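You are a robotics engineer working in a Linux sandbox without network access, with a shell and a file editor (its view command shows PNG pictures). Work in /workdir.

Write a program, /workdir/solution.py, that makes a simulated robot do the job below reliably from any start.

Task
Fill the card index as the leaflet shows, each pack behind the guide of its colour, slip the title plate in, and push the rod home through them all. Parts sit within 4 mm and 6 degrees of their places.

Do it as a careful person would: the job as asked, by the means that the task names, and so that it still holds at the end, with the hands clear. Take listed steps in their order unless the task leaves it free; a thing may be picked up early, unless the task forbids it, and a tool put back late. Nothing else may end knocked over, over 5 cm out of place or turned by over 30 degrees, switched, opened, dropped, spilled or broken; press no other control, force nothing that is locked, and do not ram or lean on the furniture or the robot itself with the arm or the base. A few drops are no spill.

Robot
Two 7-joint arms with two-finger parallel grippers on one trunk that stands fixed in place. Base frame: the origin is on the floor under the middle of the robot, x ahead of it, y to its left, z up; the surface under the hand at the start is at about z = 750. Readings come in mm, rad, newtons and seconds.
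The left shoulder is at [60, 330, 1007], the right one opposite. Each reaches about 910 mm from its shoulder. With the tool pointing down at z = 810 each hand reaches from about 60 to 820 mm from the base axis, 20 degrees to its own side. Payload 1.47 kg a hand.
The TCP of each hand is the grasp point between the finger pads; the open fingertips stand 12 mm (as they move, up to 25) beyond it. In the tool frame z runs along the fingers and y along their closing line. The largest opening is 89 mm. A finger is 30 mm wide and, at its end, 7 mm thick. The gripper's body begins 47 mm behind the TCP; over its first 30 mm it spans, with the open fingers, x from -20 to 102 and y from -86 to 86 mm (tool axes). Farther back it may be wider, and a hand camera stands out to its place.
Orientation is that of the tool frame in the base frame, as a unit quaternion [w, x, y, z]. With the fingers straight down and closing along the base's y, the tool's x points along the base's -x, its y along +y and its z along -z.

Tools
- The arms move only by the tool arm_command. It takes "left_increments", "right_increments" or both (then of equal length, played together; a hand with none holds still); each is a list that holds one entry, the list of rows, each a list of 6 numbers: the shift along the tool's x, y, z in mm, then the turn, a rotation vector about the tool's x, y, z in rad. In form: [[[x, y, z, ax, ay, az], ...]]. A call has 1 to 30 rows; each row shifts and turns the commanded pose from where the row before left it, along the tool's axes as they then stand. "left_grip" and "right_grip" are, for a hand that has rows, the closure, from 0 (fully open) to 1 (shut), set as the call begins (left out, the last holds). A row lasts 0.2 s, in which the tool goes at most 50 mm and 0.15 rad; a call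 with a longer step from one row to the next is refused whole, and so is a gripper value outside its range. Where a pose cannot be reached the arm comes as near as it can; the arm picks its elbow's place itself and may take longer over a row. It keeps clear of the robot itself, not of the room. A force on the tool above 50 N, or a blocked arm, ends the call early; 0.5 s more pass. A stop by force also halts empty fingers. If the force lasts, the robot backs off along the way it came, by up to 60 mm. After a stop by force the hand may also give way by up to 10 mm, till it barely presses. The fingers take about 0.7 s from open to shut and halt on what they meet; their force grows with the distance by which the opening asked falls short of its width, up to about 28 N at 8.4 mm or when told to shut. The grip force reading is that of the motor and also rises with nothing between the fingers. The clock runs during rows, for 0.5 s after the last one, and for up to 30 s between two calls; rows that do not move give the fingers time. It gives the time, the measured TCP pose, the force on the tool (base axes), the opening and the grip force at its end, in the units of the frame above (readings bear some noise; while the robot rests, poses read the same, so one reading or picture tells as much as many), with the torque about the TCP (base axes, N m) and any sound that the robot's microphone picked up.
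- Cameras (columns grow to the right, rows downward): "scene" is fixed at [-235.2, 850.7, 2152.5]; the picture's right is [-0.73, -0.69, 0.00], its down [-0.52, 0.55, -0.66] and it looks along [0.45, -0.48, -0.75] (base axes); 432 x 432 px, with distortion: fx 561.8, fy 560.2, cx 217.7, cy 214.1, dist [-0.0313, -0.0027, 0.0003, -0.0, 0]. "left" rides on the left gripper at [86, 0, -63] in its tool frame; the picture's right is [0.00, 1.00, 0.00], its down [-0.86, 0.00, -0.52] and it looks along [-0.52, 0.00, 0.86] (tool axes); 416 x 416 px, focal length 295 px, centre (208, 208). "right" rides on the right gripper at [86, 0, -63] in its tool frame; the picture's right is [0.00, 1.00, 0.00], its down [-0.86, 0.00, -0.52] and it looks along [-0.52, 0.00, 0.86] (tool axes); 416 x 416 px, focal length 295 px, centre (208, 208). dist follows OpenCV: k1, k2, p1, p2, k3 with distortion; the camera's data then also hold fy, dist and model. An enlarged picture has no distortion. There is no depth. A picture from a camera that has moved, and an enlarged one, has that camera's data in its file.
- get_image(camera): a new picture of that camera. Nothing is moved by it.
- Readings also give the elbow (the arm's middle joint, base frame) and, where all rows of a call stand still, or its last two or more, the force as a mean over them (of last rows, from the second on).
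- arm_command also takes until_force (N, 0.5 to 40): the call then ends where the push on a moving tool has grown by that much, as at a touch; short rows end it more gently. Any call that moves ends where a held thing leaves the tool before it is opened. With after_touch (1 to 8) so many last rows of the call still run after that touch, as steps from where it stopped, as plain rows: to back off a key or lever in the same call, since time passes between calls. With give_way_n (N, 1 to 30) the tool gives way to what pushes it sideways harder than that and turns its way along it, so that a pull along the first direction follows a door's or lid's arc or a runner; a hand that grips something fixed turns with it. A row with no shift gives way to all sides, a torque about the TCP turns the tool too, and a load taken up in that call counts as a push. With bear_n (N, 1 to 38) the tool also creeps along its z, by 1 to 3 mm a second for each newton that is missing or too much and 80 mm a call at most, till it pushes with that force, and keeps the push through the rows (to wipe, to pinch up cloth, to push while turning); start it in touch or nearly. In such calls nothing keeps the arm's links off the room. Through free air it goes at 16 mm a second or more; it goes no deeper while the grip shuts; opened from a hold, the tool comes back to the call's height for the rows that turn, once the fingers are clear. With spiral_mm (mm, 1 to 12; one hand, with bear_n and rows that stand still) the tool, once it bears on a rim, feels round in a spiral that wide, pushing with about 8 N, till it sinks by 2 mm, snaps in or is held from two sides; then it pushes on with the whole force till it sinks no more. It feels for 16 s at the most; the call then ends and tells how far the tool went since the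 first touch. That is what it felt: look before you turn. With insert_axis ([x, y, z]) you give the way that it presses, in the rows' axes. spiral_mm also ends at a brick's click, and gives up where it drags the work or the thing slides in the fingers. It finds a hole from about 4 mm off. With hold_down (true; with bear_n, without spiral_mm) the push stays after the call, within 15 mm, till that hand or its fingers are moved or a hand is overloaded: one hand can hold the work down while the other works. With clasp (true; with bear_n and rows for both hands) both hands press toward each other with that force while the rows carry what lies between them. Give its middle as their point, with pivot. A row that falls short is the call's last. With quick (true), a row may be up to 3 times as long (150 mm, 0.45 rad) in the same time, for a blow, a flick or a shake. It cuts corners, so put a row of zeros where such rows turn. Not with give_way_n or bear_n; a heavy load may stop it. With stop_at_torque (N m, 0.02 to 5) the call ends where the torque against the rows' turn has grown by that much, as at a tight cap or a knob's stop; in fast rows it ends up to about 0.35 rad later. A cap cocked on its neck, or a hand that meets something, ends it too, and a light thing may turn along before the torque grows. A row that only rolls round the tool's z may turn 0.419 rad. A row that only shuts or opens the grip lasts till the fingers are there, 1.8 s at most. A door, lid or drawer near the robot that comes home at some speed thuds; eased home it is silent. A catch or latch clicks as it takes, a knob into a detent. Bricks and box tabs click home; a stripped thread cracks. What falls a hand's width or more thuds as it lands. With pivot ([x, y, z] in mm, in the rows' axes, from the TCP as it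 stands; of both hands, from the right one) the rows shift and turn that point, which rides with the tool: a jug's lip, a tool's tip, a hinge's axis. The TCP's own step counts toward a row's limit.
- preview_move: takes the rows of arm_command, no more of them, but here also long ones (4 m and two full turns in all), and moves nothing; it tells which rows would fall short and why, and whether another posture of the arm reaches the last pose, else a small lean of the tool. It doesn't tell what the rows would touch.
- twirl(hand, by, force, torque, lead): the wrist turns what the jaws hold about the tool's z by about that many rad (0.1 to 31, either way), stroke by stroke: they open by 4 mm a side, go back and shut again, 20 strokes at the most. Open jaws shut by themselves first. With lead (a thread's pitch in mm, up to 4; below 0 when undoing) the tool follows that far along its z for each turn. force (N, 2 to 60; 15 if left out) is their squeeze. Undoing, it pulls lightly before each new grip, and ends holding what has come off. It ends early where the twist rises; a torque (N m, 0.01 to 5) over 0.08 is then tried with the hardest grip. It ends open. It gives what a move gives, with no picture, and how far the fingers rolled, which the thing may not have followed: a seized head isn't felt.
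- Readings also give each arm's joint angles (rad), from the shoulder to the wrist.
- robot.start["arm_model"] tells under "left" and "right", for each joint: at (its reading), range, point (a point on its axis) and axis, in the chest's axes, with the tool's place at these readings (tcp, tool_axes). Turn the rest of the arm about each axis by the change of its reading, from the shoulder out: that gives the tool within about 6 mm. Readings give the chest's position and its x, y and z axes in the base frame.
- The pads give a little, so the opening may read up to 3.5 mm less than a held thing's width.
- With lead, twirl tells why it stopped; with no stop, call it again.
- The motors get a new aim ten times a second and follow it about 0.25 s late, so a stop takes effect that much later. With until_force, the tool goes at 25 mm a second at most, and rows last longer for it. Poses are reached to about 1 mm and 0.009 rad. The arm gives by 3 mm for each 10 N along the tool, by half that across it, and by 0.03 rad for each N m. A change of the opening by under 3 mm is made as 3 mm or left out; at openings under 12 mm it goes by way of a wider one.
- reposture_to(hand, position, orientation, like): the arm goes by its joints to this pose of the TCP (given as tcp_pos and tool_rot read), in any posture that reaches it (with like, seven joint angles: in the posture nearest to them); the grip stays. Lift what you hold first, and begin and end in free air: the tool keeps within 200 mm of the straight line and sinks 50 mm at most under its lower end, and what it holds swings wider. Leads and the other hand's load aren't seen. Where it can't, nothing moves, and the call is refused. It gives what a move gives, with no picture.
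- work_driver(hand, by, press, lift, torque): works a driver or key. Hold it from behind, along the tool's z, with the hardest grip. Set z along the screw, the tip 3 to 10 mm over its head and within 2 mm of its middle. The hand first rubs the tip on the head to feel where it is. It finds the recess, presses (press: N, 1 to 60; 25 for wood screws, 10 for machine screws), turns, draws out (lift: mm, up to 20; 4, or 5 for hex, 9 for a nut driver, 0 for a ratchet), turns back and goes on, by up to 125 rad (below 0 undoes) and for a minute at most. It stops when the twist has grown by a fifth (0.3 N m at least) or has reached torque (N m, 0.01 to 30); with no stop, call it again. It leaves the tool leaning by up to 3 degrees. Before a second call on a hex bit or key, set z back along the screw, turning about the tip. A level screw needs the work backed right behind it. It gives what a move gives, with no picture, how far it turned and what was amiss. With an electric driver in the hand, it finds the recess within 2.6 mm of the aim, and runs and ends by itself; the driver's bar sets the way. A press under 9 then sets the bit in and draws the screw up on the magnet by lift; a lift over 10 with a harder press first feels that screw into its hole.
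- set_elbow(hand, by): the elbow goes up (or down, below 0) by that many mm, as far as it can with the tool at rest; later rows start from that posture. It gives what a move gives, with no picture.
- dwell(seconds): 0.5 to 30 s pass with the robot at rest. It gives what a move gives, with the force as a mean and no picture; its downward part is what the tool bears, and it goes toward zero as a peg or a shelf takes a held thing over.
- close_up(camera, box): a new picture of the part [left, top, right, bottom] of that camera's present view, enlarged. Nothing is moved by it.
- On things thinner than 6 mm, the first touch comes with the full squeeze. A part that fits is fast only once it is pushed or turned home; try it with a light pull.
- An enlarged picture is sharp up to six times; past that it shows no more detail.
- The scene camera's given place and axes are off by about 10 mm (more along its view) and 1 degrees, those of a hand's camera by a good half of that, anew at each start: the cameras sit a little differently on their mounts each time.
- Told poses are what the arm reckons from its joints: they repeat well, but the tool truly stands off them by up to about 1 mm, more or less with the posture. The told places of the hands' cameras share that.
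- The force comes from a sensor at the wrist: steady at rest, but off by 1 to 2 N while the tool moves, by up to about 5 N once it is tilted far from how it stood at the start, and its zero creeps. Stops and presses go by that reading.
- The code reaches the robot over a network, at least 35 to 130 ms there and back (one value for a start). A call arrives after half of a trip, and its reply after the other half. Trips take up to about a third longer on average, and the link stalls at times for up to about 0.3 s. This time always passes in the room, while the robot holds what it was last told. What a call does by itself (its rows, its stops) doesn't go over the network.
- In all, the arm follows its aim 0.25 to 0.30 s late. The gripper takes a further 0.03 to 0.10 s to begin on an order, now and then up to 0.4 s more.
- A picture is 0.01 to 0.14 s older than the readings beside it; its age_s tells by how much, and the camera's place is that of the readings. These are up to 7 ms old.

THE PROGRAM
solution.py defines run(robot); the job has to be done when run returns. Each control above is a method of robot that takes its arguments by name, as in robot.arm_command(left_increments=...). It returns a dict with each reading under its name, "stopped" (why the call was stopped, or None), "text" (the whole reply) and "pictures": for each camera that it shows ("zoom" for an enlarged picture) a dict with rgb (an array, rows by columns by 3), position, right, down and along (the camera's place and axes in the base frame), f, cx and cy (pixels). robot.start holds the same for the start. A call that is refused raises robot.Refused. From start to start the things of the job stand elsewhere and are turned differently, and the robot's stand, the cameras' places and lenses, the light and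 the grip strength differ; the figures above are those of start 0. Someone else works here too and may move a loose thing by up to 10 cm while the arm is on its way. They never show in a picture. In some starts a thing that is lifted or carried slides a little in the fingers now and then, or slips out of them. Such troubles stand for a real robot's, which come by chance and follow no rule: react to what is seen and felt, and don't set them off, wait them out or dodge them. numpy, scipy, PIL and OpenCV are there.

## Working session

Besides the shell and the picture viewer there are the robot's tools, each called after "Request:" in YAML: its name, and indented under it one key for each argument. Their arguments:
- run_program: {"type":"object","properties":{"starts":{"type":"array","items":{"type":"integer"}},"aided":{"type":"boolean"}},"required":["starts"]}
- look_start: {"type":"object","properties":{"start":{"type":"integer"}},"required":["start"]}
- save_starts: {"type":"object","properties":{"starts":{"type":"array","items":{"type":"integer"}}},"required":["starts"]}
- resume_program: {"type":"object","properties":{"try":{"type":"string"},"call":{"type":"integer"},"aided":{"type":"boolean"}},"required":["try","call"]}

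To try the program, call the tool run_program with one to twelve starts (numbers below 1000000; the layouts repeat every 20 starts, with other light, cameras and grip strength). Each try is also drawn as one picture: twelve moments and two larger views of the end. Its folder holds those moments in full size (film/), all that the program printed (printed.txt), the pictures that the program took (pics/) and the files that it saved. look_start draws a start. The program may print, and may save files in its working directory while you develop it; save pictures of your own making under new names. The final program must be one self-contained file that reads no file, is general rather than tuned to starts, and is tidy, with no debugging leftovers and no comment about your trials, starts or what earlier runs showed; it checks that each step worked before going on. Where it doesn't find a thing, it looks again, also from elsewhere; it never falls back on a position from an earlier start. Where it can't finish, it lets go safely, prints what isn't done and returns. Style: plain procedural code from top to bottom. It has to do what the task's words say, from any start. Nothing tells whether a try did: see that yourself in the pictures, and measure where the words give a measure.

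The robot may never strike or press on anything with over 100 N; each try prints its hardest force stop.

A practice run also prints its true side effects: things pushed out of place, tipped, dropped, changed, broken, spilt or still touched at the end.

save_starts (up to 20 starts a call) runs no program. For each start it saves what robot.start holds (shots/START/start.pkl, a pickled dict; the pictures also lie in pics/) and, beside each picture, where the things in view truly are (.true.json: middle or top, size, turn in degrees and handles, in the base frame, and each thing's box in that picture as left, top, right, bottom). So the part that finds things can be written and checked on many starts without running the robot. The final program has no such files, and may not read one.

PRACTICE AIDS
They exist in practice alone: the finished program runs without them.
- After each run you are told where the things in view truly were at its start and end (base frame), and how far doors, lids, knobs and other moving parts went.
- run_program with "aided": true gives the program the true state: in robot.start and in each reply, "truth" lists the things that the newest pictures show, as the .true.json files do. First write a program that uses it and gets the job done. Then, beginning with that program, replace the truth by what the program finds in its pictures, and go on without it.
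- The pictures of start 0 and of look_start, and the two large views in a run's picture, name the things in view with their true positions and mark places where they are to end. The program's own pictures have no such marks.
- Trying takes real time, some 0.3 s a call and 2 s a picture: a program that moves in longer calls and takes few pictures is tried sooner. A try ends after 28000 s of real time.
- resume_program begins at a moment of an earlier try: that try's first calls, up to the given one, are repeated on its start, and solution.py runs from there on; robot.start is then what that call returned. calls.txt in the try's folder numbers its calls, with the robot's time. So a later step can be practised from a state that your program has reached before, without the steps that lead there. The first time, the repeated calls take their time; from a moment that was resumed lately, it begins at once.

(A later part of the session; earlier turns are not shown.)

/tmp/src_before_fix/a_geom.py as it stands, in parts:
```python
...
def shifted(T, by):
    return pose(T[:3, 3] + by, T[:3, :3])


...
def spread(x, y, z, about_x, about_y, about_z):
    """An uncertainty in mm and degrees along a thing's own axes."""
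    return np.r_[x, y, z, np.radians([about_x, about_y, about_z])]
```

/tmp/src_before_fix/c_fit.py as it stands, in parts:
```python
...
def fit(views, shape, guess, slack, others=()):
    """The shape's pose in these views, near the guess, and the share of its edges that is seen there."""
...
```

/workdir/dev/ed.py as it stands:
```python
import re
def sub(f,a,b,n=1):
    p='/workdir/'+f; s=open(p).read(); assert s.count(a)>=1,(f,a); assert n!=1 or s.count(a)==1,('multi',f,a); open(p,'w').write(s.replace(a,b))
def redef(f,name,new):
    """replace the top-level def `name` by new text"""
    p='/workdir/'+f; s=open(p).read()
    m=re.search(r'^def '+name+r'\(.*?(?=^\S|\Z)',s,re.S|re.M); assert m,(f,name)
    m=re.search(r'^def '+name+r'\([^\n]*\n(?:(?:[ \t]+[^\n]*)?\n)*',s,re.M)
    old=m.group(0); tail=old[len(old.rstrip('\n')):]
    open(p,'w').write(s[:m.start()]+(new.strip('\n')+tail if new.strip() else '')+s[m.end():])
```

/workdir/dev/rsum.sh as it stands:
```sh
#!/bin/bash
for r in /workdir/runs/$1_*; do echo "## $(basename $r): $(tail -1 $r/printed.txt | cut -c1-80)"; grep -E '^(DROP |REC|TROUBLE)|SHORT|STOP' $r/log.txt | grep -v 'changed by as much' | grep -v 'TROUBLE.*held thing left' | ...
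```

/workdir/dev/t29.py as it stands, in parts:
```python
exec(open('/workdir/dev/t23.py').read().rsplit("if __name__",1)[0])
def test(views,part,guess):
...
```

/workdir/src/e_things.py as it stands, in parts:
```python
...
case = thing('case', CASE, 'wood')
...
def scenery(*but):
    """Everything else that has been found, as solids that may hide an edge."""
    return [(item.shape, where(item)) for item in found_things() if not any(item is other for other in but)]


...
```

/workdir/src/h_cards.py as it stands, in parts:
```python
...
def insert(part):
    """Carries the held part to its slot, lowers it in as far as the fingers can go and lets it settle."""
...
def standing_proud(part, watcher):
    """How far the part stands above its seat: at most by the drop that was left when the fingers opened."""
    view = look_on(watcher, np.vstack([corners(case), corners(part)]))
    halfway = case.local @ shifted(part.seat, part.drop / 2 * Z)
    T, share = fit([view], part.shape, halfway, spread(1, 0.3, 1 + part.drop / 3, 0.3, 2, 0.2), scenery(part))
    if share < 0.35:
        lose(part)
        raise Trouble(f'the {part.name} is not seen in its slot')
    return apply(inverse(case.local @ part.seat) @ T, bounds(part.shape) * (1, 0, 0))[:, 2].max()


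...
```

Request:
run_program:
  starts: [300,306,211,304,308,309,310]

```text
start 300: the program ran to its end; ended at 1149 s after 701 calls; force stops 0; side effects: none; picture: runs/043_start300/film.png
truly, at the start (base frame, mm): index case middle [610.0, 67.0, 794.0], turned 104.0 degrees; index pack middle [492.0, 299.0, 795.0], turned -2.0 degrees; tab guide middle [558.0, -321.0, 805.0], turned 17.0 degrees; index pack middle [487.0, 191.0, 795.0], turned -2.0 degrees; tab guide middle [529.0, -230.0, 805.0], turned 17.0 degrees; index pack middle [494.0, 371.0, 795.0], turned -2.0 degrees; tab guide middle [568.0, -352.0, 805.0], turned 17.0 degrees; index pack middle [489.0, 227.0, 795.0], turned -2.0 degrees; tab guide middle [520.0, -199.0, 805.0], turned 17.0 degrees; index pack middle [493.0, 335.0, 795.0], turned -2.0 degrees; tab guide middle [549.0, -291.0, 805.0], turned 17.0 degrees; index pack middle [490.0, 263.0, 795.0], turned -2.0 degrees; tab guide middle [539.0, -260.0, 805.0], turned 17.0 degrees; back stop middle [662.0, 247.0, 785.0], turned -39.0 degrees; title plate middle [510.0, -169.0, 778.0], turned 17.0 degrees; brass rod middle [752.0, -264.0, 770.0], turned -21.0 degrees
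truly, at the end (base frame, mm): index case middle [573.0, -1.0, 794.0], turned -90.0 degrees; index pack middle [504.0, -1.0, 795.0], turned -90.0 degrees; tab guide middle [489.0, 0.0, 805.0], turned -90.0 degrees; index pack middle [531.0, -1.0, 795.0], turned -90.0 degrees; tab guide middle [517.0, -1.0, 805.0], turned -90.0 degrees; index pack middle [559.0, -1.0, 795.0], turned -90.0 degrees; tab guide middle [545.0, 0.0, 805.0], turned -90.0 degrees; index pack middle [588.0, -2.0, 795.0], turned -90.0 degrees; tab guide middle [573.0, 0.0, 805.0], turned -90.0 degrees; index pack middle [616.0, -1.0, 795.0], turned -90.0 degrees; tab guide middle [602.0, -1.0, 805.0], turned -90.0 degrees; index pack middle [643.0, 0.0, 795.0], turned -90.0 degrees; tab guide middle [630.0, -1.0, 805.0], turned -90.0 degrees; back stop middle [663.0, -1.0, 793.0], turned -90.0 degrees; title plate middle [468.0, 0.0, 819.0], turned -90.0 degrees; brass rod middle [565.0, -1.0, 769.0], turned -90.0 degrees
Trouble: the right hand did not get there (stopped in row 5 (right hand): the held thing left the tool; the commanded pose is now the measured one)
The card index is filled.

start 306: the program ran to its end; ended at 1389 s after 870 calls; force stops 0; side effects: none; picture: runs/043_start306/film.png
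truly, at the start (base frame, mm): index case middle [441.0, -33.0, 794.0], turned 124.0 degrees; index pack middle [329.0, 288.0, 795.0], turned 8.0 degrees; tab guide middle [366.0, -359.0, 805.0], turned -19.0 degrees; index pack middle [344.0, 181.0, 795.0], turned 8.0 degrees; tab guide middle [397.0, -268.0, 805.0], turned -19.0 degrees; index pack middle [318.0, 359.0, 795.0], turned 8.0 degrees; tab guide middle [355.0, -389.0, 805.0], turned -19.0 degrees; index pack middle [339.0, 217.0, 795.0], turned 8.0 degrees; tab guide middle [407.0, -238.0, 805.0], turned -19.0 degrees; index pack middle [324.0, 324.0, 795.0], turned 8.0 degrees; tab guide middle [376.0, -329.0, 805.0], turned -19.0 degrees; index pack middle [334.0, 252.0, 795.0], turned 8.0 degrees; tab guide middle [386.0, -299.0, 805.0], turned -19.0 degrees; back stop middle [520.0, 372.0, 785.0], turned -23.0 degrees; title plate middle [417.0, -208.0, 778.0], turned -19.0 degrees; brass rod middle [570.0, -279.0, 770.0], turned -16.0 degrees
truly, at the end (base frame, mm): index case middle [482.0, -2.0, 794.0], turned -90.0 degrees; index pack middle [413.0, -3.0, 795.0], turned -90.0 degrees; tab guide middle [399.0, -2.0, 805.0], turned -90.0 degrees; index pack middle [441.0, -4.0, 795.0], turned -90.0 degrees; tab guide middle [427.0, -3.0, 805.0], turned -90.0 degrees; index pack middle [469.0, -2.0, 795.0], turned -89.0 degrees; tab guide middle [455.0, -3.0, 805.0], turned -90.0 degrees; index pack middle [497.0, -2.0, 795.0], turned -90.0 degrees; tab guide middle [483.0, -2.0, 805.0], turned -90.0 degrees; index pack middle [525.0, -2.0, 795.0], turned -90.0 degrees; tab guide middle [511.0, -2.0, 805.0], turned -90.0 degrees; index pack middle [553.0, -2.0, 795.0], turned -90.0 degrees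; tab guide middle [539.0, -2.0, 805.0], turned -90.0 degrees; back stop middle [572.0, -2.0, 793.0], turned -90.0 degrees; title plate middle [378.0, -2.0, 819.0], turned -90.0 degrees; brass rod middle [475.0, -2.0, 769.0], turned -90.0 degrees
Trouble: the left hand did not get there (stopped in row 18 (left hand): the held thing left the tool; the commanded pose is now the measured one)
Trouble: the green pack is not seen in the fingers
Trouble: the pink pack does not sink to its seat
Trouble: the right hand did not get there (stopped in row 2 (right hand): the held thing left the tool; the commanded pose is now the measured one)
The card index is filled.

start 211: the program ran to its end; ended at 1001 s after 637 calls; force stops 0; side effects: none; picture: runs/043_start211/film.png
truly, at the start (base frame, mm): index case middle [672.0, -26.0, 794.0], turned -34.0 degrees; index pack middle [518.0, 346.0, 795.0], turned 32.0 degrees; tab guide middle [478.0, -214.0, 805.0], turned 4.0 degrees; index pack middle [574.0, 254.0, 795.0], turned 32.0 degrees; tab guide middle [471.0, -118.0, 805.0], turned 4.0 degrees; index pack middle [480.0, 407.0, 795.0], turned 32.0 degrees; tab guide middle [480.0, -246.0, 805.0], turned 4.0 degrees; index pack middle [555.0, 285.0, 795.0], turned 32.0 degrees; tab guide middle [469.0, -86.0, 805.0], turned 4.0 degrees; index pack middle [499.0, 377.0, 795.0], turned 32.0 degrees; tab guide middle [476.0, -182.0, 805.0], turned 4.0 degrees; index pack middle [536.0, 315.0, 795.0], turned 32.0 degrees; tab guide middle [473.0, -150.0, 805.0], turned 4.0 degrees; back stop middle [721.0, 202.0, 785.0], turned -40.0 degrees; title plate middle [467.0, -54.0, 778.0], turned 4.0 degrees; brass rod middle [793.0, -325.0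, 770.0], turned -2.0 degrees
truly, at the end (base frame, mm): index case middle [570.0, 70.0, 794.0], turned -100.0 degrees; index pack middle [501.0, 83.0, 795.0], turned -100.0 degrees; tab guide middle [488.0, 86.0, 805.0], turned -101.0 degrees; index pack middle [529.0, 77.0, 795.0], turned -100.0 degrees; tab guide middle [515.0, 81.0, 805.0], turned -100.0 degrees; index pack middle [556.0, 73.0, 795.0], turned -101.0 degrees; tab guide middle [543.0, 76.0, 805.0], turned -100.0 degrees; index pack middle [584.0, 68.0, 795.0], turned -100.0 degrees; tab guide middle [570.0, 71.0, 805.0], turned -100.0 degrees; index pack middle [612.0, 63.0, 795.0], turned -100.0 degrees; tab guide middle [598.0, 66.0, 805.0], turned -100.0 degrees; index pack middle [639.0, 58.0, 795.0], turned -100.0 degrees; tab guide middle [626.0, 60.0, 805.0], turned -100.0 degrees; back stop middle [658.0, 55.0, 793.0], turned -101.0 degrees; title plate middle [466.0, 89.0, 819.0], turned -101.0 degrees; brass rod middle [562.0, 71.0, 769.0], turned -100.0 degrees
The card index is filled.

start 304: the program ran to its end; ended at 1037 s after 665 calls; force stops 0; side effects: none; picture: runs/043_start304/film.png
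truly, at the start (base frame, mm): index case middle [422.0, 20.0, 794.0], turned 102.0 degrees; index pack middle [417.0, 267.0, 795.0], turned 5.0 degrees; tab guide middle [469.0, -416.0, 805.0], turned 18.0 degrees; index pack middle [427.0, 159.0, 795.0], turned 5.0 degrees; tab guide middle [440.0, -325.0, 805.0], turned 18.0 degrees; index pack middle [411.0, 338.0, 795.0], turned 5.0 degrees; tab guide middle [479.0, -447.0, 805.0], turned 18.0 degrees; index pack middle [424.0, 195.0, 795.0], turned 5.0 degrees; tab guide middle [430.0, -295.0, 805.0], turned 18.0 degrees; index pack middle [414.0, 302.0, 795.0], turned 5.0 degrees; tab guide middle [459.0, -386.0, 805.0], turned 18.0 degrees; index pack middle [420.0, 231.0, 795.0], turned 5.0 degrees; tab guide middle [449.0, -356.0, 805.0], turned 18.0 degrees; back stop middle [598.0, 172.0, 785.0], turned 21.0 degrees; title plate middle [420.0, -264.0, 778.0], turned 18.0 degrees; brass rod middle [597.0, -377.0, 770.0], turned -14.0 degrees
truly, at the end (base frame, mm): index case middle [484.0, -1.0, 794.0], turned -89.0 degrees; index pack middle [414.0, -2.0, 795.0], turned -90.0 degrees; tab guide middle [400.0, -2.0, 805.0], turned -89.0 degrees; index pack middle [442.0, -2.0, 795.0], turned -89.0 degrees; tab guide middle [428.0, -2.0, 805.0], turned -89.0 degrees; index pack middle [470.0, -1.0, 795.0], turned -89.0 degrees; tab guide middle [456.0, -2.0, 805.0], turned -89.0 degrees; index pack middle [499.0, -1.0, 795.0], turned -89.0 degrees; tab guide middle [484.0, -2.0, 805.0], turned -89.0 degrees; index pack middle [527.0, 0.0, 795.0], turned -89.0 degrees; tab guide middle [513.0, -1.0, 805.0], turned -89.0 degrees; index pack middle [554.0, 0.0, 795.0], turned -90.0 degrees; tab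 guide middle [541.0, -1.0, 805.0], turned -89.0 degrees; back stop middle [574.0, 0.0, 793.0], turned -89.0 degrees; title plate middle [379.0, -2.0, 819.0], turned -89.0 degrees; brass rod middle [476.0, -1.0, 769.0], turned -89.0 degrees
Trouble: the pink pack does not sink to its seat
The card index is filled.

start 308: the program ran to its end; ended at 1268 s after 798 calls; force stops 0; side effects: none; picture: runs/043_start308/film.png
truly, at the start (base frame, mm): index case middle [498.0, 44.0, 794.0], turned 56.0 degrees; index pack middle [374.0, 462.0, 795.0], turned 6.0 degrees; tab guide middle [336.0, -281.0, 805.0], turned -16.0 degrees; index pack middle [384.0, 354.0, 795.0], turned 6.0 degrees; tab guide middle [362.0, -188.0, 805.0], turned -16.0 degrees; index pack middle [366.0, 533.0, 795.0], turned 6.0 degrees; tab guide middle [327.0, -312.0, 805.0], turned -16.0 degrees; index pack middle [381.0, 390.0, 795.0], turned 6.0 degrees; tab guide middle [370.0, -158.0, 805.0], turned -16.0 degrees; index pack middle [370.0, 498.0, 795.0], turned 6.0 degrees; tab guide middle [345.0, -250.0, 805.0], turned -16.0 degrees; index pack middle [377.0, 426.0, 795.0], turned 6.0 degrees; tab guide middle [353.0, -219.0, 805.0], turned -16.0 degrees; back stop middle [527.0, 423.0, 785.0], turned 4.0 degrees; title plate middle [379.0, -127.0, 778.0], turned -16.0 degrees; brass rod middle [521.0, -269.0, 770.0], turned -3.0 degrees
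truly, at the end (base frame, mm): index case middle [484.0, 6.0, 794.0], turned -90.0 degrees; index pack middle [414.0, 5.0, 795.0], turned -90.0 degrees; tab guide middle [400.0, 6.0, 805.0], turned -90.0 degrees; index pack middle [442.0, 6.0, 795.0], turned -90.0 degrees; tab guide middle [428.0, 5.0, 805.0], turned -90.0 degrees; index pack middle [470.0, 6.0, 795.0], turned -90.0 degrees; tab guide middle [456.0, 5.0, 805.0], turned -89.0 degrees; index pack middle [499.0, 6.0, 795.0], turned -90.0 degrees; tab guide middle [484.0, 6.0, 805.0], turned -90.0 degrees; index pack middle [527.0, 6.0, 795.0], turned -90.0 degrees; tab guide middle [513.0, 6.0, 805.0], turned -90.0 degrees; index pack middle [554.0, 7.0, 795.0], turned -90.0 degrees; tab guide middle [541.0, 6.0, 805.0], turned -90.0 degrees; back stop middle [574.0, 7.0, 793.0], turned -90.0 degrees; title plate middle [379.0, 6.0, 819.0], turned -90.0 degrees; brass rod middle [476.0, 5.0, 769.0], turned -90.0 degrees
Trouble: the right hand did not get there (stopped in row 28 (right hand): the held thing left the tool; the commanded pose is now the measured one)
Trouble: the left hand did not get there (stopped in row 18 (left hand): the held thing left the tool; the commanded pose is now the measured one)
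Trouble: the pink pack does not sink to its seat
Trouble: the right hand did not get there (stopped in row 4 (right hand): the held thing left the tool; the commanded pose is now the measured one)
The card index is filled.

start 309: the program ran to its end; ended at 1138 s after 744 calls; force stops 0; side effects: none; picture: runs/043_start309/film.png
truly, at the start (base frame, mm): index case middle [506.0, 116.0, 794.0], turned 158.0 degrees; index pack middle [374.0, 408.0, 795.0], turned 18.0 degrees; tab guide middle [327.0, -278.0, 805.0], turned -28.0 degrees; index pack middle [407.0, 305.0, 795.0], turned 18.0 degrees; tab guide middle [372.0, -194.0, 805.0], turned -28.0 degrees; index pack middle [351.0, 476.0, 795.0], turned 18.0 degrees; tab guide middle [312.0, -307.0, 805.0], turned -28.0 degrees; index pack middle [396.0, 339.0, 795.0], turned 18.0 degrees; tab guide middle [387.0, -165.0, 805.0], turned -28.0 degrees; index pack middle [363.0, 442.0, 795.0], turned 18.0 degrees; tab guide middle [342.0, -250.0, 805.0], turned -28.0 degrees; index pack middle [385.0, 374.0, 795.0], turned 18.0 degrees; tab guide middle [357.0, -222.0, 805.0], turned -28.0 degrees; back stop middle [545.0, 275.0, 785.0], turned 1.0 degrees; title plate middle [402.0, -137.0, 778.0], turned -28.0 degrees; brass rod middle [598.0, -275.0, 770.0], turned 26.0 degrees
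truly, at the end (base frame, mm): index case middle [481.0, 10.0, 794.0], turned -89.0 degrees; index pack middle [411.0, 9.0, 795.0], turned -89.0 degrees; tab guide middle [397.0, 9.0, 805.0], turned -89.0 degrees; index pack middle [439.0, 10.0, 795.0], turned -89.0 degrees; tab guide middle [425.0, 10.0, 805.0], turned -89.0 degrees; index pack middle [467.0, 11.0, 795.0], turned -89.0 degrees; tab guide middle [453.0, 11.0, 805.0], turned -89.0 degrees; index pack middle [496.0, 11.0, 795.0], turned -89.0 degrees; tab guide middle [481.0, 11.0, 805.0], turned -89.0 degrees; index pack middle [524.0, 11.0, 795.0], turned -89.0 degrees; tab guide middle [510.0, 11.0, 805.0], turned -89.0 degrees; index pack middle [551.0, 12.0, 795.0], turned -89.0 degrees; tab guide middle [538.0, 12.0, 805.0], turned -89.0 degrees; back stop middle [571.0, 13.0, 793.0], turned -89.0 degrees; title plate middle [375.0, 9.0, 819.0], turned -89.0 degrees; brass rod middle [473.0, 11.0, 769.0], turned -89.0 degrees
Trouble: the pink pack does not sink to its seat
The card index is filled.

start 310: the program ran to its end; ended at 1034 s after 663 calls; force stops 0; side effects: none; picture: runs/043_start310/film.png
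truly, at the start (base frame, mm): index case middle [594.0, -15.0, 794.0], turned -92.0 degrees; index pack middle [512.0, 291.0, 795.0], turned 11.0 degrees; tab guide middle [602.0, -364.0, 805.0], turned 35.0 degrees; index pack middle [532.0, 185.0, 795.0], turned 11.0 degrees; tab guide middle [548.0, -285.0, 805.0], turned 35.0 degrees; index pack middle [499.0, 362.0, 795.0], turned 11.0 degrees; tab guide middle [620.0, -391.0, 805.0], turned 35.0 degrees; index pack middle [525.0, 220.0, 795.0], turned 11.0 degrees; tab guide middle [529.0, -259.0, 805.0], turned 35.0 degrees; index pack middle [505.0, 326.0, 795.0], turned 11.0 degrees; tab guide middle [584.0, -338.0, 805.0], turned 35.0 degrees; index pack middle [519.0, 255.0, 795.0], turned 11.0 degrees; tab guide middle [566.0, -312.0, 805.0], turned 35.0 degrees; back stop middle [738.0, 263.0, 785.0], turned -19.0 degrees; title plate middle [511.0, -233.0, 778.0], turned 35.0 degrees; brass rod middle [737.0, -241.0, 770.0], turned -1.0 degrees
truly, at the end (base frame, mm): index case middle [484.0, -1.0, 794.0], turned -90.0 degrees; index pack middle [415.0, -1.0, 795.0], turned -90.0 degrees; tab guide middle [400.0, -1.0, 805.0], turned -90.0 degrees; index pack middle [443.0, -1.0, 795.0], turned -90.0 degrees; tab guide middle [429.0, -1.0, 805.0], turned -90.0 degrees; index pack middle [471.0, -1.0, 795.0], turned -90.0 degrees; tab guide middle [457.0, -1.0, 805.0], turned -90.0 degrees; index pack middle [499.0, 0.0, 795.0], turned -90.0 degrees; tab guide middle [485.0, -1.0, 805.0], turned -90.0 degrees; index pack middle [527.0, 0.0, 795.0], turned -90.0 degrees; tab guide middle [513.0, 0.0, 805.0], turned -90.0 degrees; index pack middle [554.0, 0.0, 795.0], turned -90.0 degrees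; tab guide middle [541.0, 0.0, 805.0], turned -90.0 degrees; back stop middle [574.0, -1.0, 793.0], turned -90.0 degrees; title plate middle [379.0, -1.0, 819.0], turned -90.0 degrees; brass rod middle [476.0, -1.0, 769.0], turned -90.0 degrees
Trouble: the pink pack does not sink to its seat
The card index is filled.
```

```bash
cd /workdir && export OMP_NUM_THREADS=1 OPENBLAS_NUM_THREADS=1; python3 dev/stat1.py 043; dev/rsum.sh 043; awk '/^== pink pack/{p=1} /^== pink guide/{p=0} p' runs/043_start310/log.txt | sed 's/  */ /g' | cut -c1-170 | tail -28
```

```text
guide 39 blocked 4 mean [-1.7  0.9  0.4  0.5 -0.1  0.0] sd [ 2.7  0.9  0.6  0.5  0.4  0.5]
    043_start306 blue guide [-1.1  0.1  1.1  0.6  1.1  0.3] 1
    043_start309 orange guide [-0.6 -0.4 -0.1  0.7 -0.6 -0.4] 2
    043_start309 yellow guide [ 1.1 -0.6  0.3  0.7 -0.0 -0.3] 1
    043_start309 grey guide [-0.5 -0.4 -0.7  0.9  0.3 -0.9] 1
pack 40 blocked 0 mean [-0.3 -0.3 -0.0  0.1  0.1 -0.1] sd [ 1.1  0.5  0.9  0.4  0.5  0.2]
plate 7 blocked 0 mean [ 0.3 -0.2  1.9  0.1  0.2 -0.0] sd [ 1.2  0.7  0.9  0.2  0.4  0.5]
stop 7 blocked 0 mean [ 0.5  0.3  0.4  0.6 -0.0  0.1] sd [ 0.8  0.2  0.7  0.1  0.2  0.2]
back stop 7 share min/10%/med [0.67, 0.71, 0.77] z [-1.3 -1.3 -1.1 -0.9 -0.7]
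blue guide 7 share min/10%/med [0.65, 0.66, 0.67] z [-0.7 -0.3  0.2  0.5  0.6]
blue pack 7 share min/10%/med [0.63, 0.64, 0.65] z [-8.8 -8.7 -8.3 -7.9 -7.8]
green guide 7 share min/10%/med [0.53, 0.6, 0.65] z [-0.3 -0.2 -0.0  0.3  0.4]
green pack 7 share min/10%/med [0.71, 0.72, 0.75] z [-11.0  -9.4  -8.1  -8.1  -8.0]
grey guide 7 share min/10%/med [0.6, 0.61, 0.68] z [ 0.4  0.4  0.5  0.9  1.2]
grey pack 7 share min/10%/med [0.48, 0.51, 0.62] z [-8.8 -8.7 -8.4 -8.3 -8.2]
orange guide 7 share min/10%/med [0.48, 0.5, 0.56] z [-0.8 -0.8 -0.7 -0.4 -0.1]
orange pack 7 share min/10%/med [0.61, 0.64, 0.73] z [-4.3 -4.3 -4.2 -3.9 -3.9]
pink guide 7 share min/10%/med [0.6, 0.61, 0.66] z [-0.2 -0.1  0.1  0.5  0.6]
pink pack 17 share min/10%/med [0.52, 0.54, 0.63] z [-7.9 -4.4 -2.5 -1.8 -0.4]
title plate 7 share min/10%/med [0.63, 0.65, 0.74] z [-7.5 -7.4 -6.9 -6.5 -6.4]
yellow guide 7 share min/10%/med [0.64, 0.65, 0.66] z [-1.0 -0.9  0.2  0.7  1.0]
yellow pack 7 share min/10%/med [0.64, 0.65, 0.73] z [-8.5 -8.4 -7.7 -7.6 -7.6]
## 043_start211: The card index is filled.
## 043_start300: The card index is filled.
 STOP 861.6 stopped in row 5 (right hand): the held thing left the tool; the commanded pose is now the measured one
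REC seek grey guide [ 551.2 -323.5 757.8 0.2 0.1 17.6 ] in case [320.7 82.3 7.1 0.1 0.1 107.6] cpu 7
REC plan 1 cpu 2 ('right', 'w2.4 at [-38. 0. 83.] dir [-0. 0. -1.] cam [ 1. -0. -0.]', 16.4, array([1., 0.]))
## 043_start304: The card index is filled.
TROUBLE 482.6 call 302 the pink pack does not sink to its seat
REC seek pink pack [497.6 -0.4 758.8 0.0 -0.1 -89.5] in case [ 0. 117.8 8. 0. 0. 0. ] cpu 0
## 043_start306: The card index is filled.
 STOP 334.2 stopped in row 18 (left hand): the held thing left the tool; the commanded pose is now the measured one
REC seek green pack [ 532.5 126.5 755.6 89.6 -0.0 -169.1 ] in case [-127.8 152.8 5.8 89.6 0.0 -78.6] cpu 7
REC plan 1 cpu 0 ('left', 'w74.0 at [-38. -4. 37.] dir [-0. -1. 0.] cam [ 1. -0. 0.]', 88.0, array([1., 0.]))
REC hand w12.0 at [-0. 0. 63.] dir [-0.3 0. -0.9] cam [-0.9 0. 0.3] [490.3 154.3 971.2 52.6 -33.2 -16.8]
 STOP 408.8 stopped in row 4 (left hand): the held thing left the tool; the commanded pose is now the measured one
TROUBLE 424.4 call 248 the green pack is not seen in the fingers
REC seek green pack [517.5 118.0 755.6 -89.8 0.0 10.7] in case [-119.7 137.8 6.1 -89.8 -0.0 101.1] cpu 7
REC plan 1 cpu 0 ('left', 'w74.0 at [-38. 4. 37.] dir [ 0. 1. -0.] cam [-1. 0. -0.]', 88.0, array([1., 0.]))
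REC hand w12.0 at [-0. 0. 63.] dir [-0.3 0. -0.9] cam [-0.9 0. 0.3] [ 466.5 153.8 962.5 -41.8 5.4 -165.9]
TROUBLE 701.5 call 429 the pink pack does not sink to its seat
REC seek pink pack [496.5 -1.7 758.4 -0.0 -0.0 -90.3] in case [ 0. 117.8 8. 0. 0. 0. ] cpu 0
 STOP 758.5 stopped in row 2 (right hand): the held thing left the tool; the commanded pose is now the measured one
REC seek pink guide [468.1 -26.3 784.8 -27.0 -30.5 -75.7] in case [ 25.2 89.5 34.5 -26.9 -30.4 14.4] cpu 7
REC plan 1 cpu 1 ('left', 'w2.4 at [ 8. 0. 83.] dir [-0. 0. -1.] cam [ 1. -0. -0.]', 9.4, array([1., 0.]))
## 043_start308: The card index is filled.
 STOP 129.4 stopped in row 28 (right hand): the held thing left the tool; the commanded pose is now the measured one
 STOP 265.9 stopped in row 18 (left hand): the held thing left the tool; the commanded pose is now the measured one
REC seek orange pack [497.0 142.2 750.6 0.3 0.0 -59.4] in case [-135.1 116.4 0.3 0.3 0.0 30.6] cpu 7
REC plan 1 cpu 2 ('left', 'w12.0 at [-0. 0. 63.] dir [-0. 0. -1.] cam [ 1. -0. -0.]', 26.0, array([1., 0.]))
TROUBLE 639.0 call 390 the pink pack does not sink to its seat
REC seek pink pack [497.5 6.4 758.7 0.0 -0.0 -90.3] in case [ 0. 117.8 8. 0. 0. 0. ] cpu 0
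 STOP 793.0 stopped in row 4 (right hand): the held thing left the tool; the commanded pose is now the measured one
REC seek blue guide [ 325.5 -310.9 757.5 -0.1 0.5 -15.3] in case [318.4 -55.1 7.6 -0.1 0.4 74.5] cpu 6
REC plan 1 cpu 2 ('right', 'w2.4 at [-8. 0. 83.] dir [-0. 0. -1.] cam [ 1. -0. -0.]', 16.4, array([1., 0.]))
## 043_start309: The card index is filled.
TROUBLE 540.8 call 343 the pink pack does not sink to its seat
REC seek pink pack [495.8 14.5 758.6 0.0 0.1 -91.1 ] in case [ -0. 117.8 8. 0. 0. 0. ] cpu 0
## 043_start310: The card index is filled.
TROUBLE 479.2 call 300 the pink pack does not sink to its seat
REC seek pink pack [498.2 -0.8 758.3 -0.0 0.0 -90.1] in case [ -0. 117.8 8. 0. 0. 0. ] cpu 0
 fit 064 case l 0.78 d [ 0.04 -0.29 -0.12 -0.02 0.16 -0.06] at [380.32 -0.12 750.25 -0.02 0.16 -90.21]
 fit 065 case r 0.75 d [-0.41 0.82 -0.42 -0.18 -0.12 0.02] at [381.14 0.29 749.84 -0.2 0.04 -90.19]
 fit 066 pack lr 0.79 d [ 0.18 0.21 1.09 0.47 -0.06 0. ] at [498.4 -0.6 870.7 0.55 -0.14 -90.16]
 glide 437.0 left {'pace': 5, 'until_force': 5} miss [-0.09 0.05 0.1 -0.01 -0.23 -0.05] F [ 0.3 0.2 -0.6] w 12.0 False
 fit 067 case l 0.77 d [ 0.4 0.12 0.18 -0.04 0.07 0.05] at [380.44 -0.52 750.44 -0.04 0.07 -90.17]
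 fit 068 case r 0.76 d [-0.85 0.59 -0.51 -0.17 0. -0.03] at [381.03 0.33 749.93 -0.22 0.07 -90.2 ]
 fit 069 pack lr 0.85 d [-0.11 -0.11 -0.31 0.17 -0.04 0.02] at [497.96 0.77 815.65 0.17 3.31 -90.15]
 settle left 1.4 [-0.17 0.23 0.11] 0.04 F [ 0.3 0.2 -0.7] w 12.0 j3 0.248
 glide 445.1 left {'pace': 2, 'until_force': 5} miss [-0.13 -0.03 0.37 -0. -0.23 -0. ] F [ 0.1 0.2 -0.5] w 12.0 False
 glide 446.5 left {'pace': 4, 'until_force': 7} miss [-0.13 -0.03 0.16 -0. -0.39 -0. ] F [ 0.2 0.1 -0.8] w 12.0 False
 jaws 447.7 left 21.0 21.6 0.0 F [ 0.2 0.1 -0.2]
 fit 070 case r 0.75 d [-0.67 0.64 -0.45 -0.02 -0.12 -0.01] at [381.08 0.15 749.99 -0.06 -0.05 -90.18]
 fit 071 pack r 0.62 d [-1.08 -0.03 -2.51 -0.1 -0.16 -0.01] at [498.23 0.2 764.73 -0.14 -0.09 -90.18]
 jaws 453.5 left 0 0.0 20.8 F [ 0.1 0.3 -0.2]
 glide 458.3 left {'pace': 4, 'until_force': 8} miss [-0.26 -0.52 -0.06 0.08 -0.08 0.16] F [ 0.2 0.2 -0.1] w 0.0 False
 fit 072 case r 0.76 d [-0.65 0.67 -0.47 -0.02 -0.13 -0.01] at [381.11 0.14 749.97 -0.06 -0.06 -90.18]
 fit 073 pack r 0.62 d [-0.99 -0.02 -2.5 -0.1 -0.18 -0.02] at [498.23 0.12 764.74 -0.14 -0.11 -90.18]
 jaws 464.0 left 0 0.0 20.9 F [ 0.1 0.3 -0.2]
 glide 468.8 left {'pace': 4, 'until_force': 8} miss [ 0.54 -0.03 -0.56 -0. -0.16 -0.33] F [0.2 0.1 0. ] w 0.0 False
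 fit 074 case r 0.76 d [-0.61 0.66 -0.55 -0.02 -0.14 0. ] at [381.1 0.1 749.89 -0.07 -0.07 -90.16]
 fit 075 pack r 0.56 d [-1.08 -0.05 -0.37 -0.04 0.08 -0. ] at [498.2 0.2 766.87 -0.09 0.15 -90.17]
 jaws 474.4 left 0 0.0 21.4 F [ 0.1 0.2 -0.1]
 glide 479.2 left {'pace': 4, 'until_force': 8} miss [-0.76 0.48 -0.26 -0.08 0.08 0.24] F [0. 0.3 0. ] w 0.0 False
TROUBLE 479.2 call 300 the pink pack does not sink to its seat
 jaws 483.0 left 89 88.8 0.0 F [0.1 0.2 0. ]
 jaws 484.0 right 89 88.8 0.0 F [0.8 0.1 0.7]
 fit 076 pack rrrr 0.74 d [-1.18 0.08 0.27 0.05 -0.21 -0.03] at [498.33 0.32 758.62 0.01 -0.14 -90.2 ]
REC seek pink pack [498.25 -0.87 758.35 -0.04 0.07 -90.17] in case [ -0. 117.8 8. 0. 0. 0. ] cpu 0
```

View /workdir/runs/043_start310/f071.jpg

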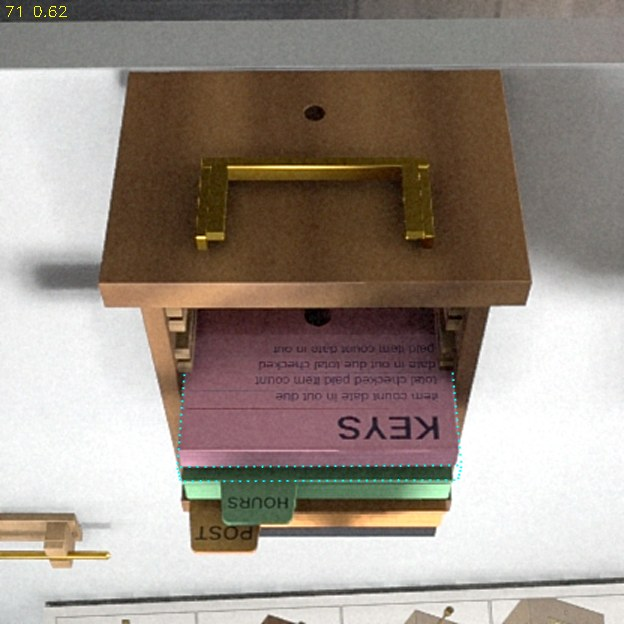

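```bash
cd /workdir && cat > /tmp/e.py <<'EOF'
import sys; sys.path.insert(0,'/workdir/dev')
from ed import *
sub('src/h_cards.py',"""    halfway = case.local @ shifted(part.seat, part.drop / 2 * Z)
    T, share = fit([view], part.shape, halfway, spread(1, 0.3, 1 + part.drop / 3, 0.3, 2, 0.2), scenery(part))
""","""    slack = spread(1, 0.3, 1 + part.drop / 3, 0.3, 2, 0.2)
    T, share = fit([view], part.shape, case.local @ part.seat, slack, scenery(part))
""")
EOF
python3 /tmp/e.py; awk '/^== green pack/{p=1} /^== green guide/{p=0} p' runs/043_start306/log.txt | sed 's/  */ /g' | cut -c1-170 | sed -n '/REC hand/,/TROUBLE/p' | head -30;  echo; awk '/^== turn_case/{p=1} /^== back stop/{p=0} p' runs/043_start308/log.txt | sed 's/  */ /g' | cut -c1-170 | tail -22; grep -n "STOP 129" -B12 -A25 runs/043_start308/log.txt | sed 's/  */ /g' | cut -c1-170 | head -60
```

```text
REC hand w12.0 at [-0. 0. 63.] dir [-0.3 0. -0.9] cam [-0.9 0. 0.3] [490.3 154.31 971.23 52.63 -33.27 -16.81]
 STOP 408.8 stopped in row 4 (left hand): the held thing left the tool; the commanded pose is now the measured one
 glide 408.8 left {'pace': 20} miss [-55.35 12.14 123.93 -0.36 0.2 -0.11] F [-0.1 0.3 -0.4] w 5.2 True
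 jaws 419.2 right 26.0 26.8 0.1 F [-0.1 -0.6 0.1]
 fit 062 pack lr 0.2 d [ 2.3 -0.39 -1.88 1.22 1.32 1.73] at [493.37 154.36 971.64 52.42 -34.04 -14.56]
TROUBLE 424.4 call 248 the green pack is not seen in the fingers
REC hand w12.0 at [-0. 0. 63.] dir [-0.3 0. -0.9] cam [-0.9 0. 0.3] [ 466.52 153.86 962.57 -41.87 5.4 -165.94]
 jaws 510.8 right 26.0 26.0 0.0 F [ 0.3 -0.4 0.2]
 fit 081 pack lr 0.76 d [ 0.94 0.42 -0.07 -0.93 1.04 0.03] at [ 466.18 152.92 962.2 -42.89 6.26 -166.67]
 fit 082 pack lr 0.68 d [-0. 0.05 -0.04 0.02 0.16 -0.2 ] at [ 466.19 152.82 962.14 -42.9 6.23 -166.93]
 settle right 1.5 [-0.3 -0.19 0.22] 0.51 F [ 0. -0.5 0.2] w 26.0 j3 0.061
 glide 522.2 right {'pace': 3, 'until_force': 4} miss [-0.09 -0.46 -0.73 -0.1 0.12 -0.11] F [ 0.2 -0.3 -0.1] w 26.0 False
 jaws 523.5 right 0 12.0 27.7 F [ 0.1 -0.7 -0.3]
 jaws 524.7 left 86.8 87.2 0.0 F [-1.2 -1. -0.6]
 fit 083 case r 0.76 d [ 0.61 0.07 0.47 -0.08 0.02 0.11] at [378.89 -1.33 750.11 -0.08 0.02 -90.29]
 fit 084 case l 0.76 d [-0.7 -0.27 -0.57 -0.03 -0.05 -0. ] at [378.62 -0.63 749.53 -0.12 -0.03 -90.29]
 fit 085 pack rl 0.82 d [ 0.72 1.35 -0.19 0.5 -1.24 -0.01] at [525.85 -1.5 869.3 0.65 -0.95 -90.54]
 glide 549.0 right {'pace': 5, 'until_force': 5} miss [-0.84 -0.12 -0.17 0.15 -0.11 -0.01] F [ 0. -0.5 -0.5] w 12.0 False
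 fit 086 case r 0.75 d [ 0.3 0.21 0.55 -0.05 0.01 -0.01] at [379.09 -1.63 750.65 -0.05 0.01 -90.29]
 fit 087 case l 0.76 d [-0.96 -0.64 -1.01 -0.07 -0.03 -0. ] at [378.46 -0.67 749.65 -0.12 -0.02 -90.3 ]
 fit 088 pack rl 0.8 d [-0.16 0.67 0.26 -0.06 0.05 -0.05] at [525.01 -1.67 816.07 -0.29 3.3 -90.34]
 settle right 3.3 [-0.36 -0.09 0.32] 0.23 F [ 0.3 -0.6 0.1] w 12.0 j3 0.07
 glide 559.2 right {'pace': 2, 'until_force': 5} miss [ 0.28 -0.44 -0.15 -0.24 -0. -0.17] F [ 0.4 -0.3 0.1] w 12.0 False
 glide 560.6 right {'pace': 4, 'until_force': 7} miss [ 0.52 -0.34 -0.49 0.14 -0.1 -0.02] F [ 0.4 -0.3 -0.3] w 12.0 False
 jaws 561.9 right 21.0 21.6 0.0 F [ 0.3 -0.1 0.2]
 fit 089 case l 0.77 d [-0.89 -0.56 -0.93 -0.06 -0.03 -0.05] at [378.54 -0.74 749.72 -0.12 -0.02 -90.34]
 fit 090 pack l 0.72 d [ -0.2 -0.06 -10.99 0.04 -0.01 -0. ] at [524.83 -2.18 758.78 -0.01 0. -90.3 ]

== turn_case call 45 t 74.4
 jaws 112.4 right 36 36.8 0.1 F [-0.6 0.6 0.3]
 fit 009 case r 0.8 d [ 0.71 0.84 0.52 0.06 -0.04 0.37] at [583.58 -13.24 750.52 0.06 -0.04 56.22]
 fit 010 case r 0.78 d [0.04 0.01 0.27 0.07 0.04 0.01] at [583.59 -13.2 750.79 0.07 0.04 56.23]
 settle right 1.5 [-0.04 0.05 0.51] 0.36 F [-0.6 0.7 0.4] w 36.8 j3 0.072
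 glide 121.9 right {'pace': 3, 'until_force': 4} miss [-0.36 0.4 -0.51 -0.15 0.29 -0.16] F [-0.6 0.6 0.5] w 36.8 False
 jaws 123.4 right 0 13.6 28.3 F [-1.3 1.3 0.7]
 STOP 129.4 stopped in row 28 (right hand): the held thing left the tool; the commanded pose is now the measured one
 glide 129.4 right {'pace': 20} miss [-51.4 -39.2 -0.8 -0. 0.12 -32.77] F [-0.4 0.5 0.2] w 0.0 True
TROUBLE 129.4 call 59 the right hand did not get there (stopped in row 28 (right hand): the held thing left the tool; the commanded pose is now the measured one)
 jaws 130.8 right 15.0 16.0 0.0 F [-0.7 0.6 0.3]
 match case 0.59 [391.55 -21.31 749.02 -0.08 -0.09 -44.99]
 jaws 168.1 left 36 36.8 0.0 F [ 0.1 0.1 -0.2]
 fit 011 case l 0.85 d [ 0.16 -0.67 0.92 -0.16 -0.14 -0.12] at [391.2 -21.89 750.92 -0.16 -0.14 -45.11]
 fit 012 case l 0.81 d [-0.14 0.25 0. -0.12 -0.07 -0.06] at [391.28 -21.62 750.92 -0.12 -0.07 -45.17]
 settle left 1.5 [ 0.14 -0.21 -0.52] 0.62 F [0.1 0.2 0.1] w 36.8 j3 0.122
 glide 177.5 left {'pace': 3, 'until_force': 4} miss [ 0.29 -0.52 -0.28 0.34 -0.23 0.16] F [0.1 0.1 0.2] w 36.8 False
 jaws 179.0 left 0 13.6 27.5 F [-0.9 0.8 0.2]
 glide 185.8 left {'pace': 4, 'until_force': 9} miss [-0.9 0.1 -1.3 0.46 -0.11 -0.11] F [ 0.9 0.4 -0.3] w 13.6 False
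 jaws 187.1 left 36 36.4 0.0 F [0.1 0.2 0. ]
 fit 013 case l 0.84 d [ 0.74 0.6 0.86 -0.05 -0.02 0.09] at [380.6 7.26 750.86 -0.05 -0.02 -89.91]
10- fit 008 case l 0.83 d [ 2.57 1.74 -7.54 0.48 -0.06 -0.38] at [583.99 -10.53 742.46 0.48 -0.06 55.79]
11- match rack 0.83 [376.73 444.13 749.7 -0.07 -0.1 5.47]
12- match sorter 0.45 [ 353.06 -219.67 748.59 0.19 0.14 -15.5 ]
13- match cradle 0.56 [ 521.16 -262.58 750.06 0.02 0.07 -2.92]
14- match back stop 0.71 [528.63 422.87 750.56 0.12 -0.02 3.71]
15-== turn_case call 45 t 74.4
16- jaws 112.4 right 36 36.8 0.1 F [-0.6 0.6 0.3]
17- fit 009 case r 0.8 d [ 0.71 0.84 0.52 0.06 -0.04 0.37] at [583.58 -13.24 750.52 0.06 -0.04 56.22]
18- fit 010 case r 0.78 d [0.04 0.01 0.27 0.07 0.04 0.01] at [583.59 -13.2 750.79 0.07 0.04 56.23]
19- settle right 1.5 [-0.04 0.05 0.51] 0.36 F [-0.6 0.7 0.4] w 36.8 j3 0.072
20- glide 121.9 right {'pace': 3, 'until_force': 4} miss [-0.36 0.4 -0.51 -0.15 0.29 -0.16] F [-0.6 0.6 0.5] w 36.8 False
21- jaws 123.4 right 0 13.6 28.3 F [-1.3 1.3 0.7]
22: STOP 129.4 stopped in row 28 (right hand): the held thing left the tool; the commanded pose is now the measured one
23- glide 129.4 right {'pace': 20} miss [-51.4 -39.2 -0.8 -0. 0.12 -32.77] F [-0.4 0.5 0.2] w 0.0 True
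24-TROUBLE 129.4 call 59 the right hand did not get there (stopped in row 28 (right hand): the held thing left the tool; the commanded pose is now the measured one)
25- jaws 130.8 right 15.0 16.0 0.0 F [-0.7 0.6 0.3]
26- match case 0.59 [391.55 -21.31 749.02 -0.08 -0.09 -44.99]
27- jaws 168.1 left 36 36.8 0.0 F [ 0.1 0.1 -0.2]
28- fit 011 case l 0.85 d [ 0.16 -0.67 0.92 -0.16 -0.14 -0.12] at [391.2 -21.89 750.92 -0.16 -0.14 -45.11]
29- fit 012 case l 0.81 d [-0.14 0.25 0. -0.12 -0.07 -0.06] at [391.28 -21.62 750.92 -0.12 -0.07 -45.17]
30- settle left 1.5 [ 0.14 -0.21 -0.52] 0.62 F [0.1 0.2 0.1] w 36.8 j3 0.122
31- glide 177.5 left {'pace': 3, 'until_force': 4} miss [ 0.29 -0.52 -0.28 0.34 -0.23 0.16] F [0.1 0.1 0.2] w 36.8 False
32- jaws 179.0 left 0 13.6 27.5 F [-0.9 0.8 0.2]
33- glide 185.8 left {'pace': 4, 'until_force': 9} miss [-0.9 0.1 -1.3 0.46 -0.11 -0.11] F [ 0.9 0.4 -0.3] w 13.6 False
34- jaws 187.1 left 36 36.4 0.0 F [0.1 0.2 0. ]
35- fit 013 case l 0.84 d [ 0.74 0.6 0.86 -0.05 -0.02 0.09] at [380.6 7.26 750.86 -0.05 -0.02 -89.91]
36-== back stop call 96 t 194.5
37- jaws 201.3 right 89 88.8 0.1 F [-0.6 0.3 0. ]
38- jaws 202.9 left 28.0 28.4 0.1 F [-0.3 0.2 0.1]
39- fit 014 back stop l 0.81 d [-2.43 -0.61 -0.25 0.05 0.02 -0.47] at [526.25 422.1 749.75 0.05 0.02 3.24]
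40- paint black 0.73
41- fit 015 back stop l 0.77 d [ 0.41 0.26 0.34 -0.02 0.08 0.28] at [526.64 422.38 750.09 0.03 0.1 3.52]
42- paint black 0.7
43- settle left 1.1 [ 0.06 -0.32 0.17] 0.09 F [-0.1 0.3 0.3] w 28.4 j3 -0.031
44- glide 210.7 left {'pace': 3, 'until_force': 4} miss [ 0.63 0.33 -0.51 0.04 -0.04 -0.07] F [-0.2 0.2 0.1] w 28.4 False
45- jaws 212.1 left 0 14.0 28.0 F [-0.1 0.2 0.1]
46- fit 016 case l 0.82 d [-0.76 0.58 -0.5 0.09 -0.01 -0.16] at [381.18 8.03 750.36 0.09 -0.01 -90.07]
47- fit 017 case r 0.74 d [ 0.23 -0.58 0.22 -0.21 -0.04 0.36] at [380.59 7.8 750.57 -0.13 -0.05 -89.72]
```

```bash
cd /workdir && ls; ls *.png *.jpg dev/*.png /tmp/*.png 2>/dev/null | head -40; cat start0/pics/000_scene.json | head -30
```

```text
__pycache__
dev
pics
runs
shots
solution.py
src
start0
v
{"position": [-235.2, 850.7, 2152.5], "right": [-0.7258, -0.6879, 0.0], "down": [-0.5189, 0.5475, -0.6565], "along": [0.4516, -0.4765, -0.7543], "f": 561.8, "cx": 217.7, "cy": 214.1, "fy": 560.2, "dist": [-0.0313, -0.0027, 0.0003, -0.0, 0], "model": "radial", "age_s": 0.033}
```

```bash
cd /workdir && ls v | head -80; ls pics | head; ls -la runs/043_start308 | head -20
```

```text
a.png
b.png
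rect.png
scenes0.png
scenes1.png
total 90492
drwxr-xr-x   4 agent agent     4096 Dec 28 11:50 .
drwxr-xr-x 118 agent agent     4096 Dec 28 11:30 ..
-rw-r--r--   1 agent agent    17997 Jan  1  1970 calls.txt
-rw-r--r--   1 agent agent     8115 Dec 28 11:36 cp132.pkl
-rw-r--r--   1 agent agent     8636 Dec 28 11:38 cp220.pkl
-rw-r--r--   1 agent agent     8821 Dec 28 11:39 cp260.pkl
-rw-r--r--   1 agent agent     9008 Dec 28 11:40 cp300.pkl
-rw-r--r--   1 agent agent     9198 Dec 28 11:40 cp336.pkl
-rw-r--r--   1 agent agent     9550 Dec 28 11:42 cp407.pkl
-rw-r--r--   1 agent agent     9737 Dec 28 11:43 cp443.pkl
-rw-r--r--   1 agent agent     7745 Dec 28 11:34 cp45.pkl
-rw-r--r--   1 agent agent     9924 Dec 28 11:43 cp480.pkl
-rw-r--r--   1 agent agent    10434 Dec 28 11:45 cp567.pkl
-rw-r--r--   1 agent agent    10621 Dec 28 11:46 cp603.pkl
-rw-r--r--   1 agent agent    10808 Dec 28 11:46 cp639.pkl
-rw-r--r--   1 agent agent    10995 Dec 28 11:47 cp676.pkl
-rw-r--r--   1 agent agent    11182 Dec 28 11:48 cp713.pkl
-rw-r--r--   1 agent agent    11369 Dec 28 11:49 cp747.pkl
-rw-r--r--   1 agent agent    11538 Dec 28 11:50 cp795.pkl
```

```bash
cd /workdir && ls runs | head -8; for r in $(ls runs | head -3); do echo $r; ls runs/$r runs/$r/pics | head -50 | tr '\n' ' '; echo; done
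```

```text
002_start9
003_start6
004_start6
005_start10
006_start16
007_start16
008_start16
009_start16
002_start9
runs/002_start9: pics  runs/002_start9/pics: 000_left.json 000_left.png 000_right.json 000_right.png 000_scene.json 000_scene.png 
003_start6
runs/003_start6: calls.txt film film.png leaf.pkl leaf.png leaf0.pkl leaf0.png leaf1.pkl leaf1.png leaf2.pkl leaf2.png leaf3.pkl leaf3.png leaf_scene.pkl leaf_scene.png pics printed.txt solution.py  runs/003_start6/pics: 000_left.json 000_left.png 000_right.json 000_right.png 000_scene.json 000_scene.png 001_zoom.json 001_zoom.png 003_left.json 003_left.png 004_zoom.json 004_zoom.png 005_zoom.json 005_zoom.png 006_zoom.json 006_zoom.png 007_zoom.json 007_zoom.png 
004_start6
runs/004_start6: calls.txt cells.png film film.png leaf.pkl leaf.png pics printed.txt solution.py  runs/004_start6/pics: 000_left.json 000_left.png 000_right.json 000_right.png 000_scene.json 000_scene.png 002_left.json 002_left.png 003_zoom.json 003_zoom.png 004_zoom.json 004_zoom.png 005_zoom.json 005_zoom.png 006_zoom.json 006_zoom.png 007_zoom.json 007_zoom.png 008_zoom.json 008_zoom.png 009_zoom.json 009_zoom.png 010_zoom.json 010_zoom.png 011_zoom.json 011_zoom.png 012_zoom.json 012_zoom.png 013_zoom.json 013_zoom.png 014_zoom.json 014_zoom.png 
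```

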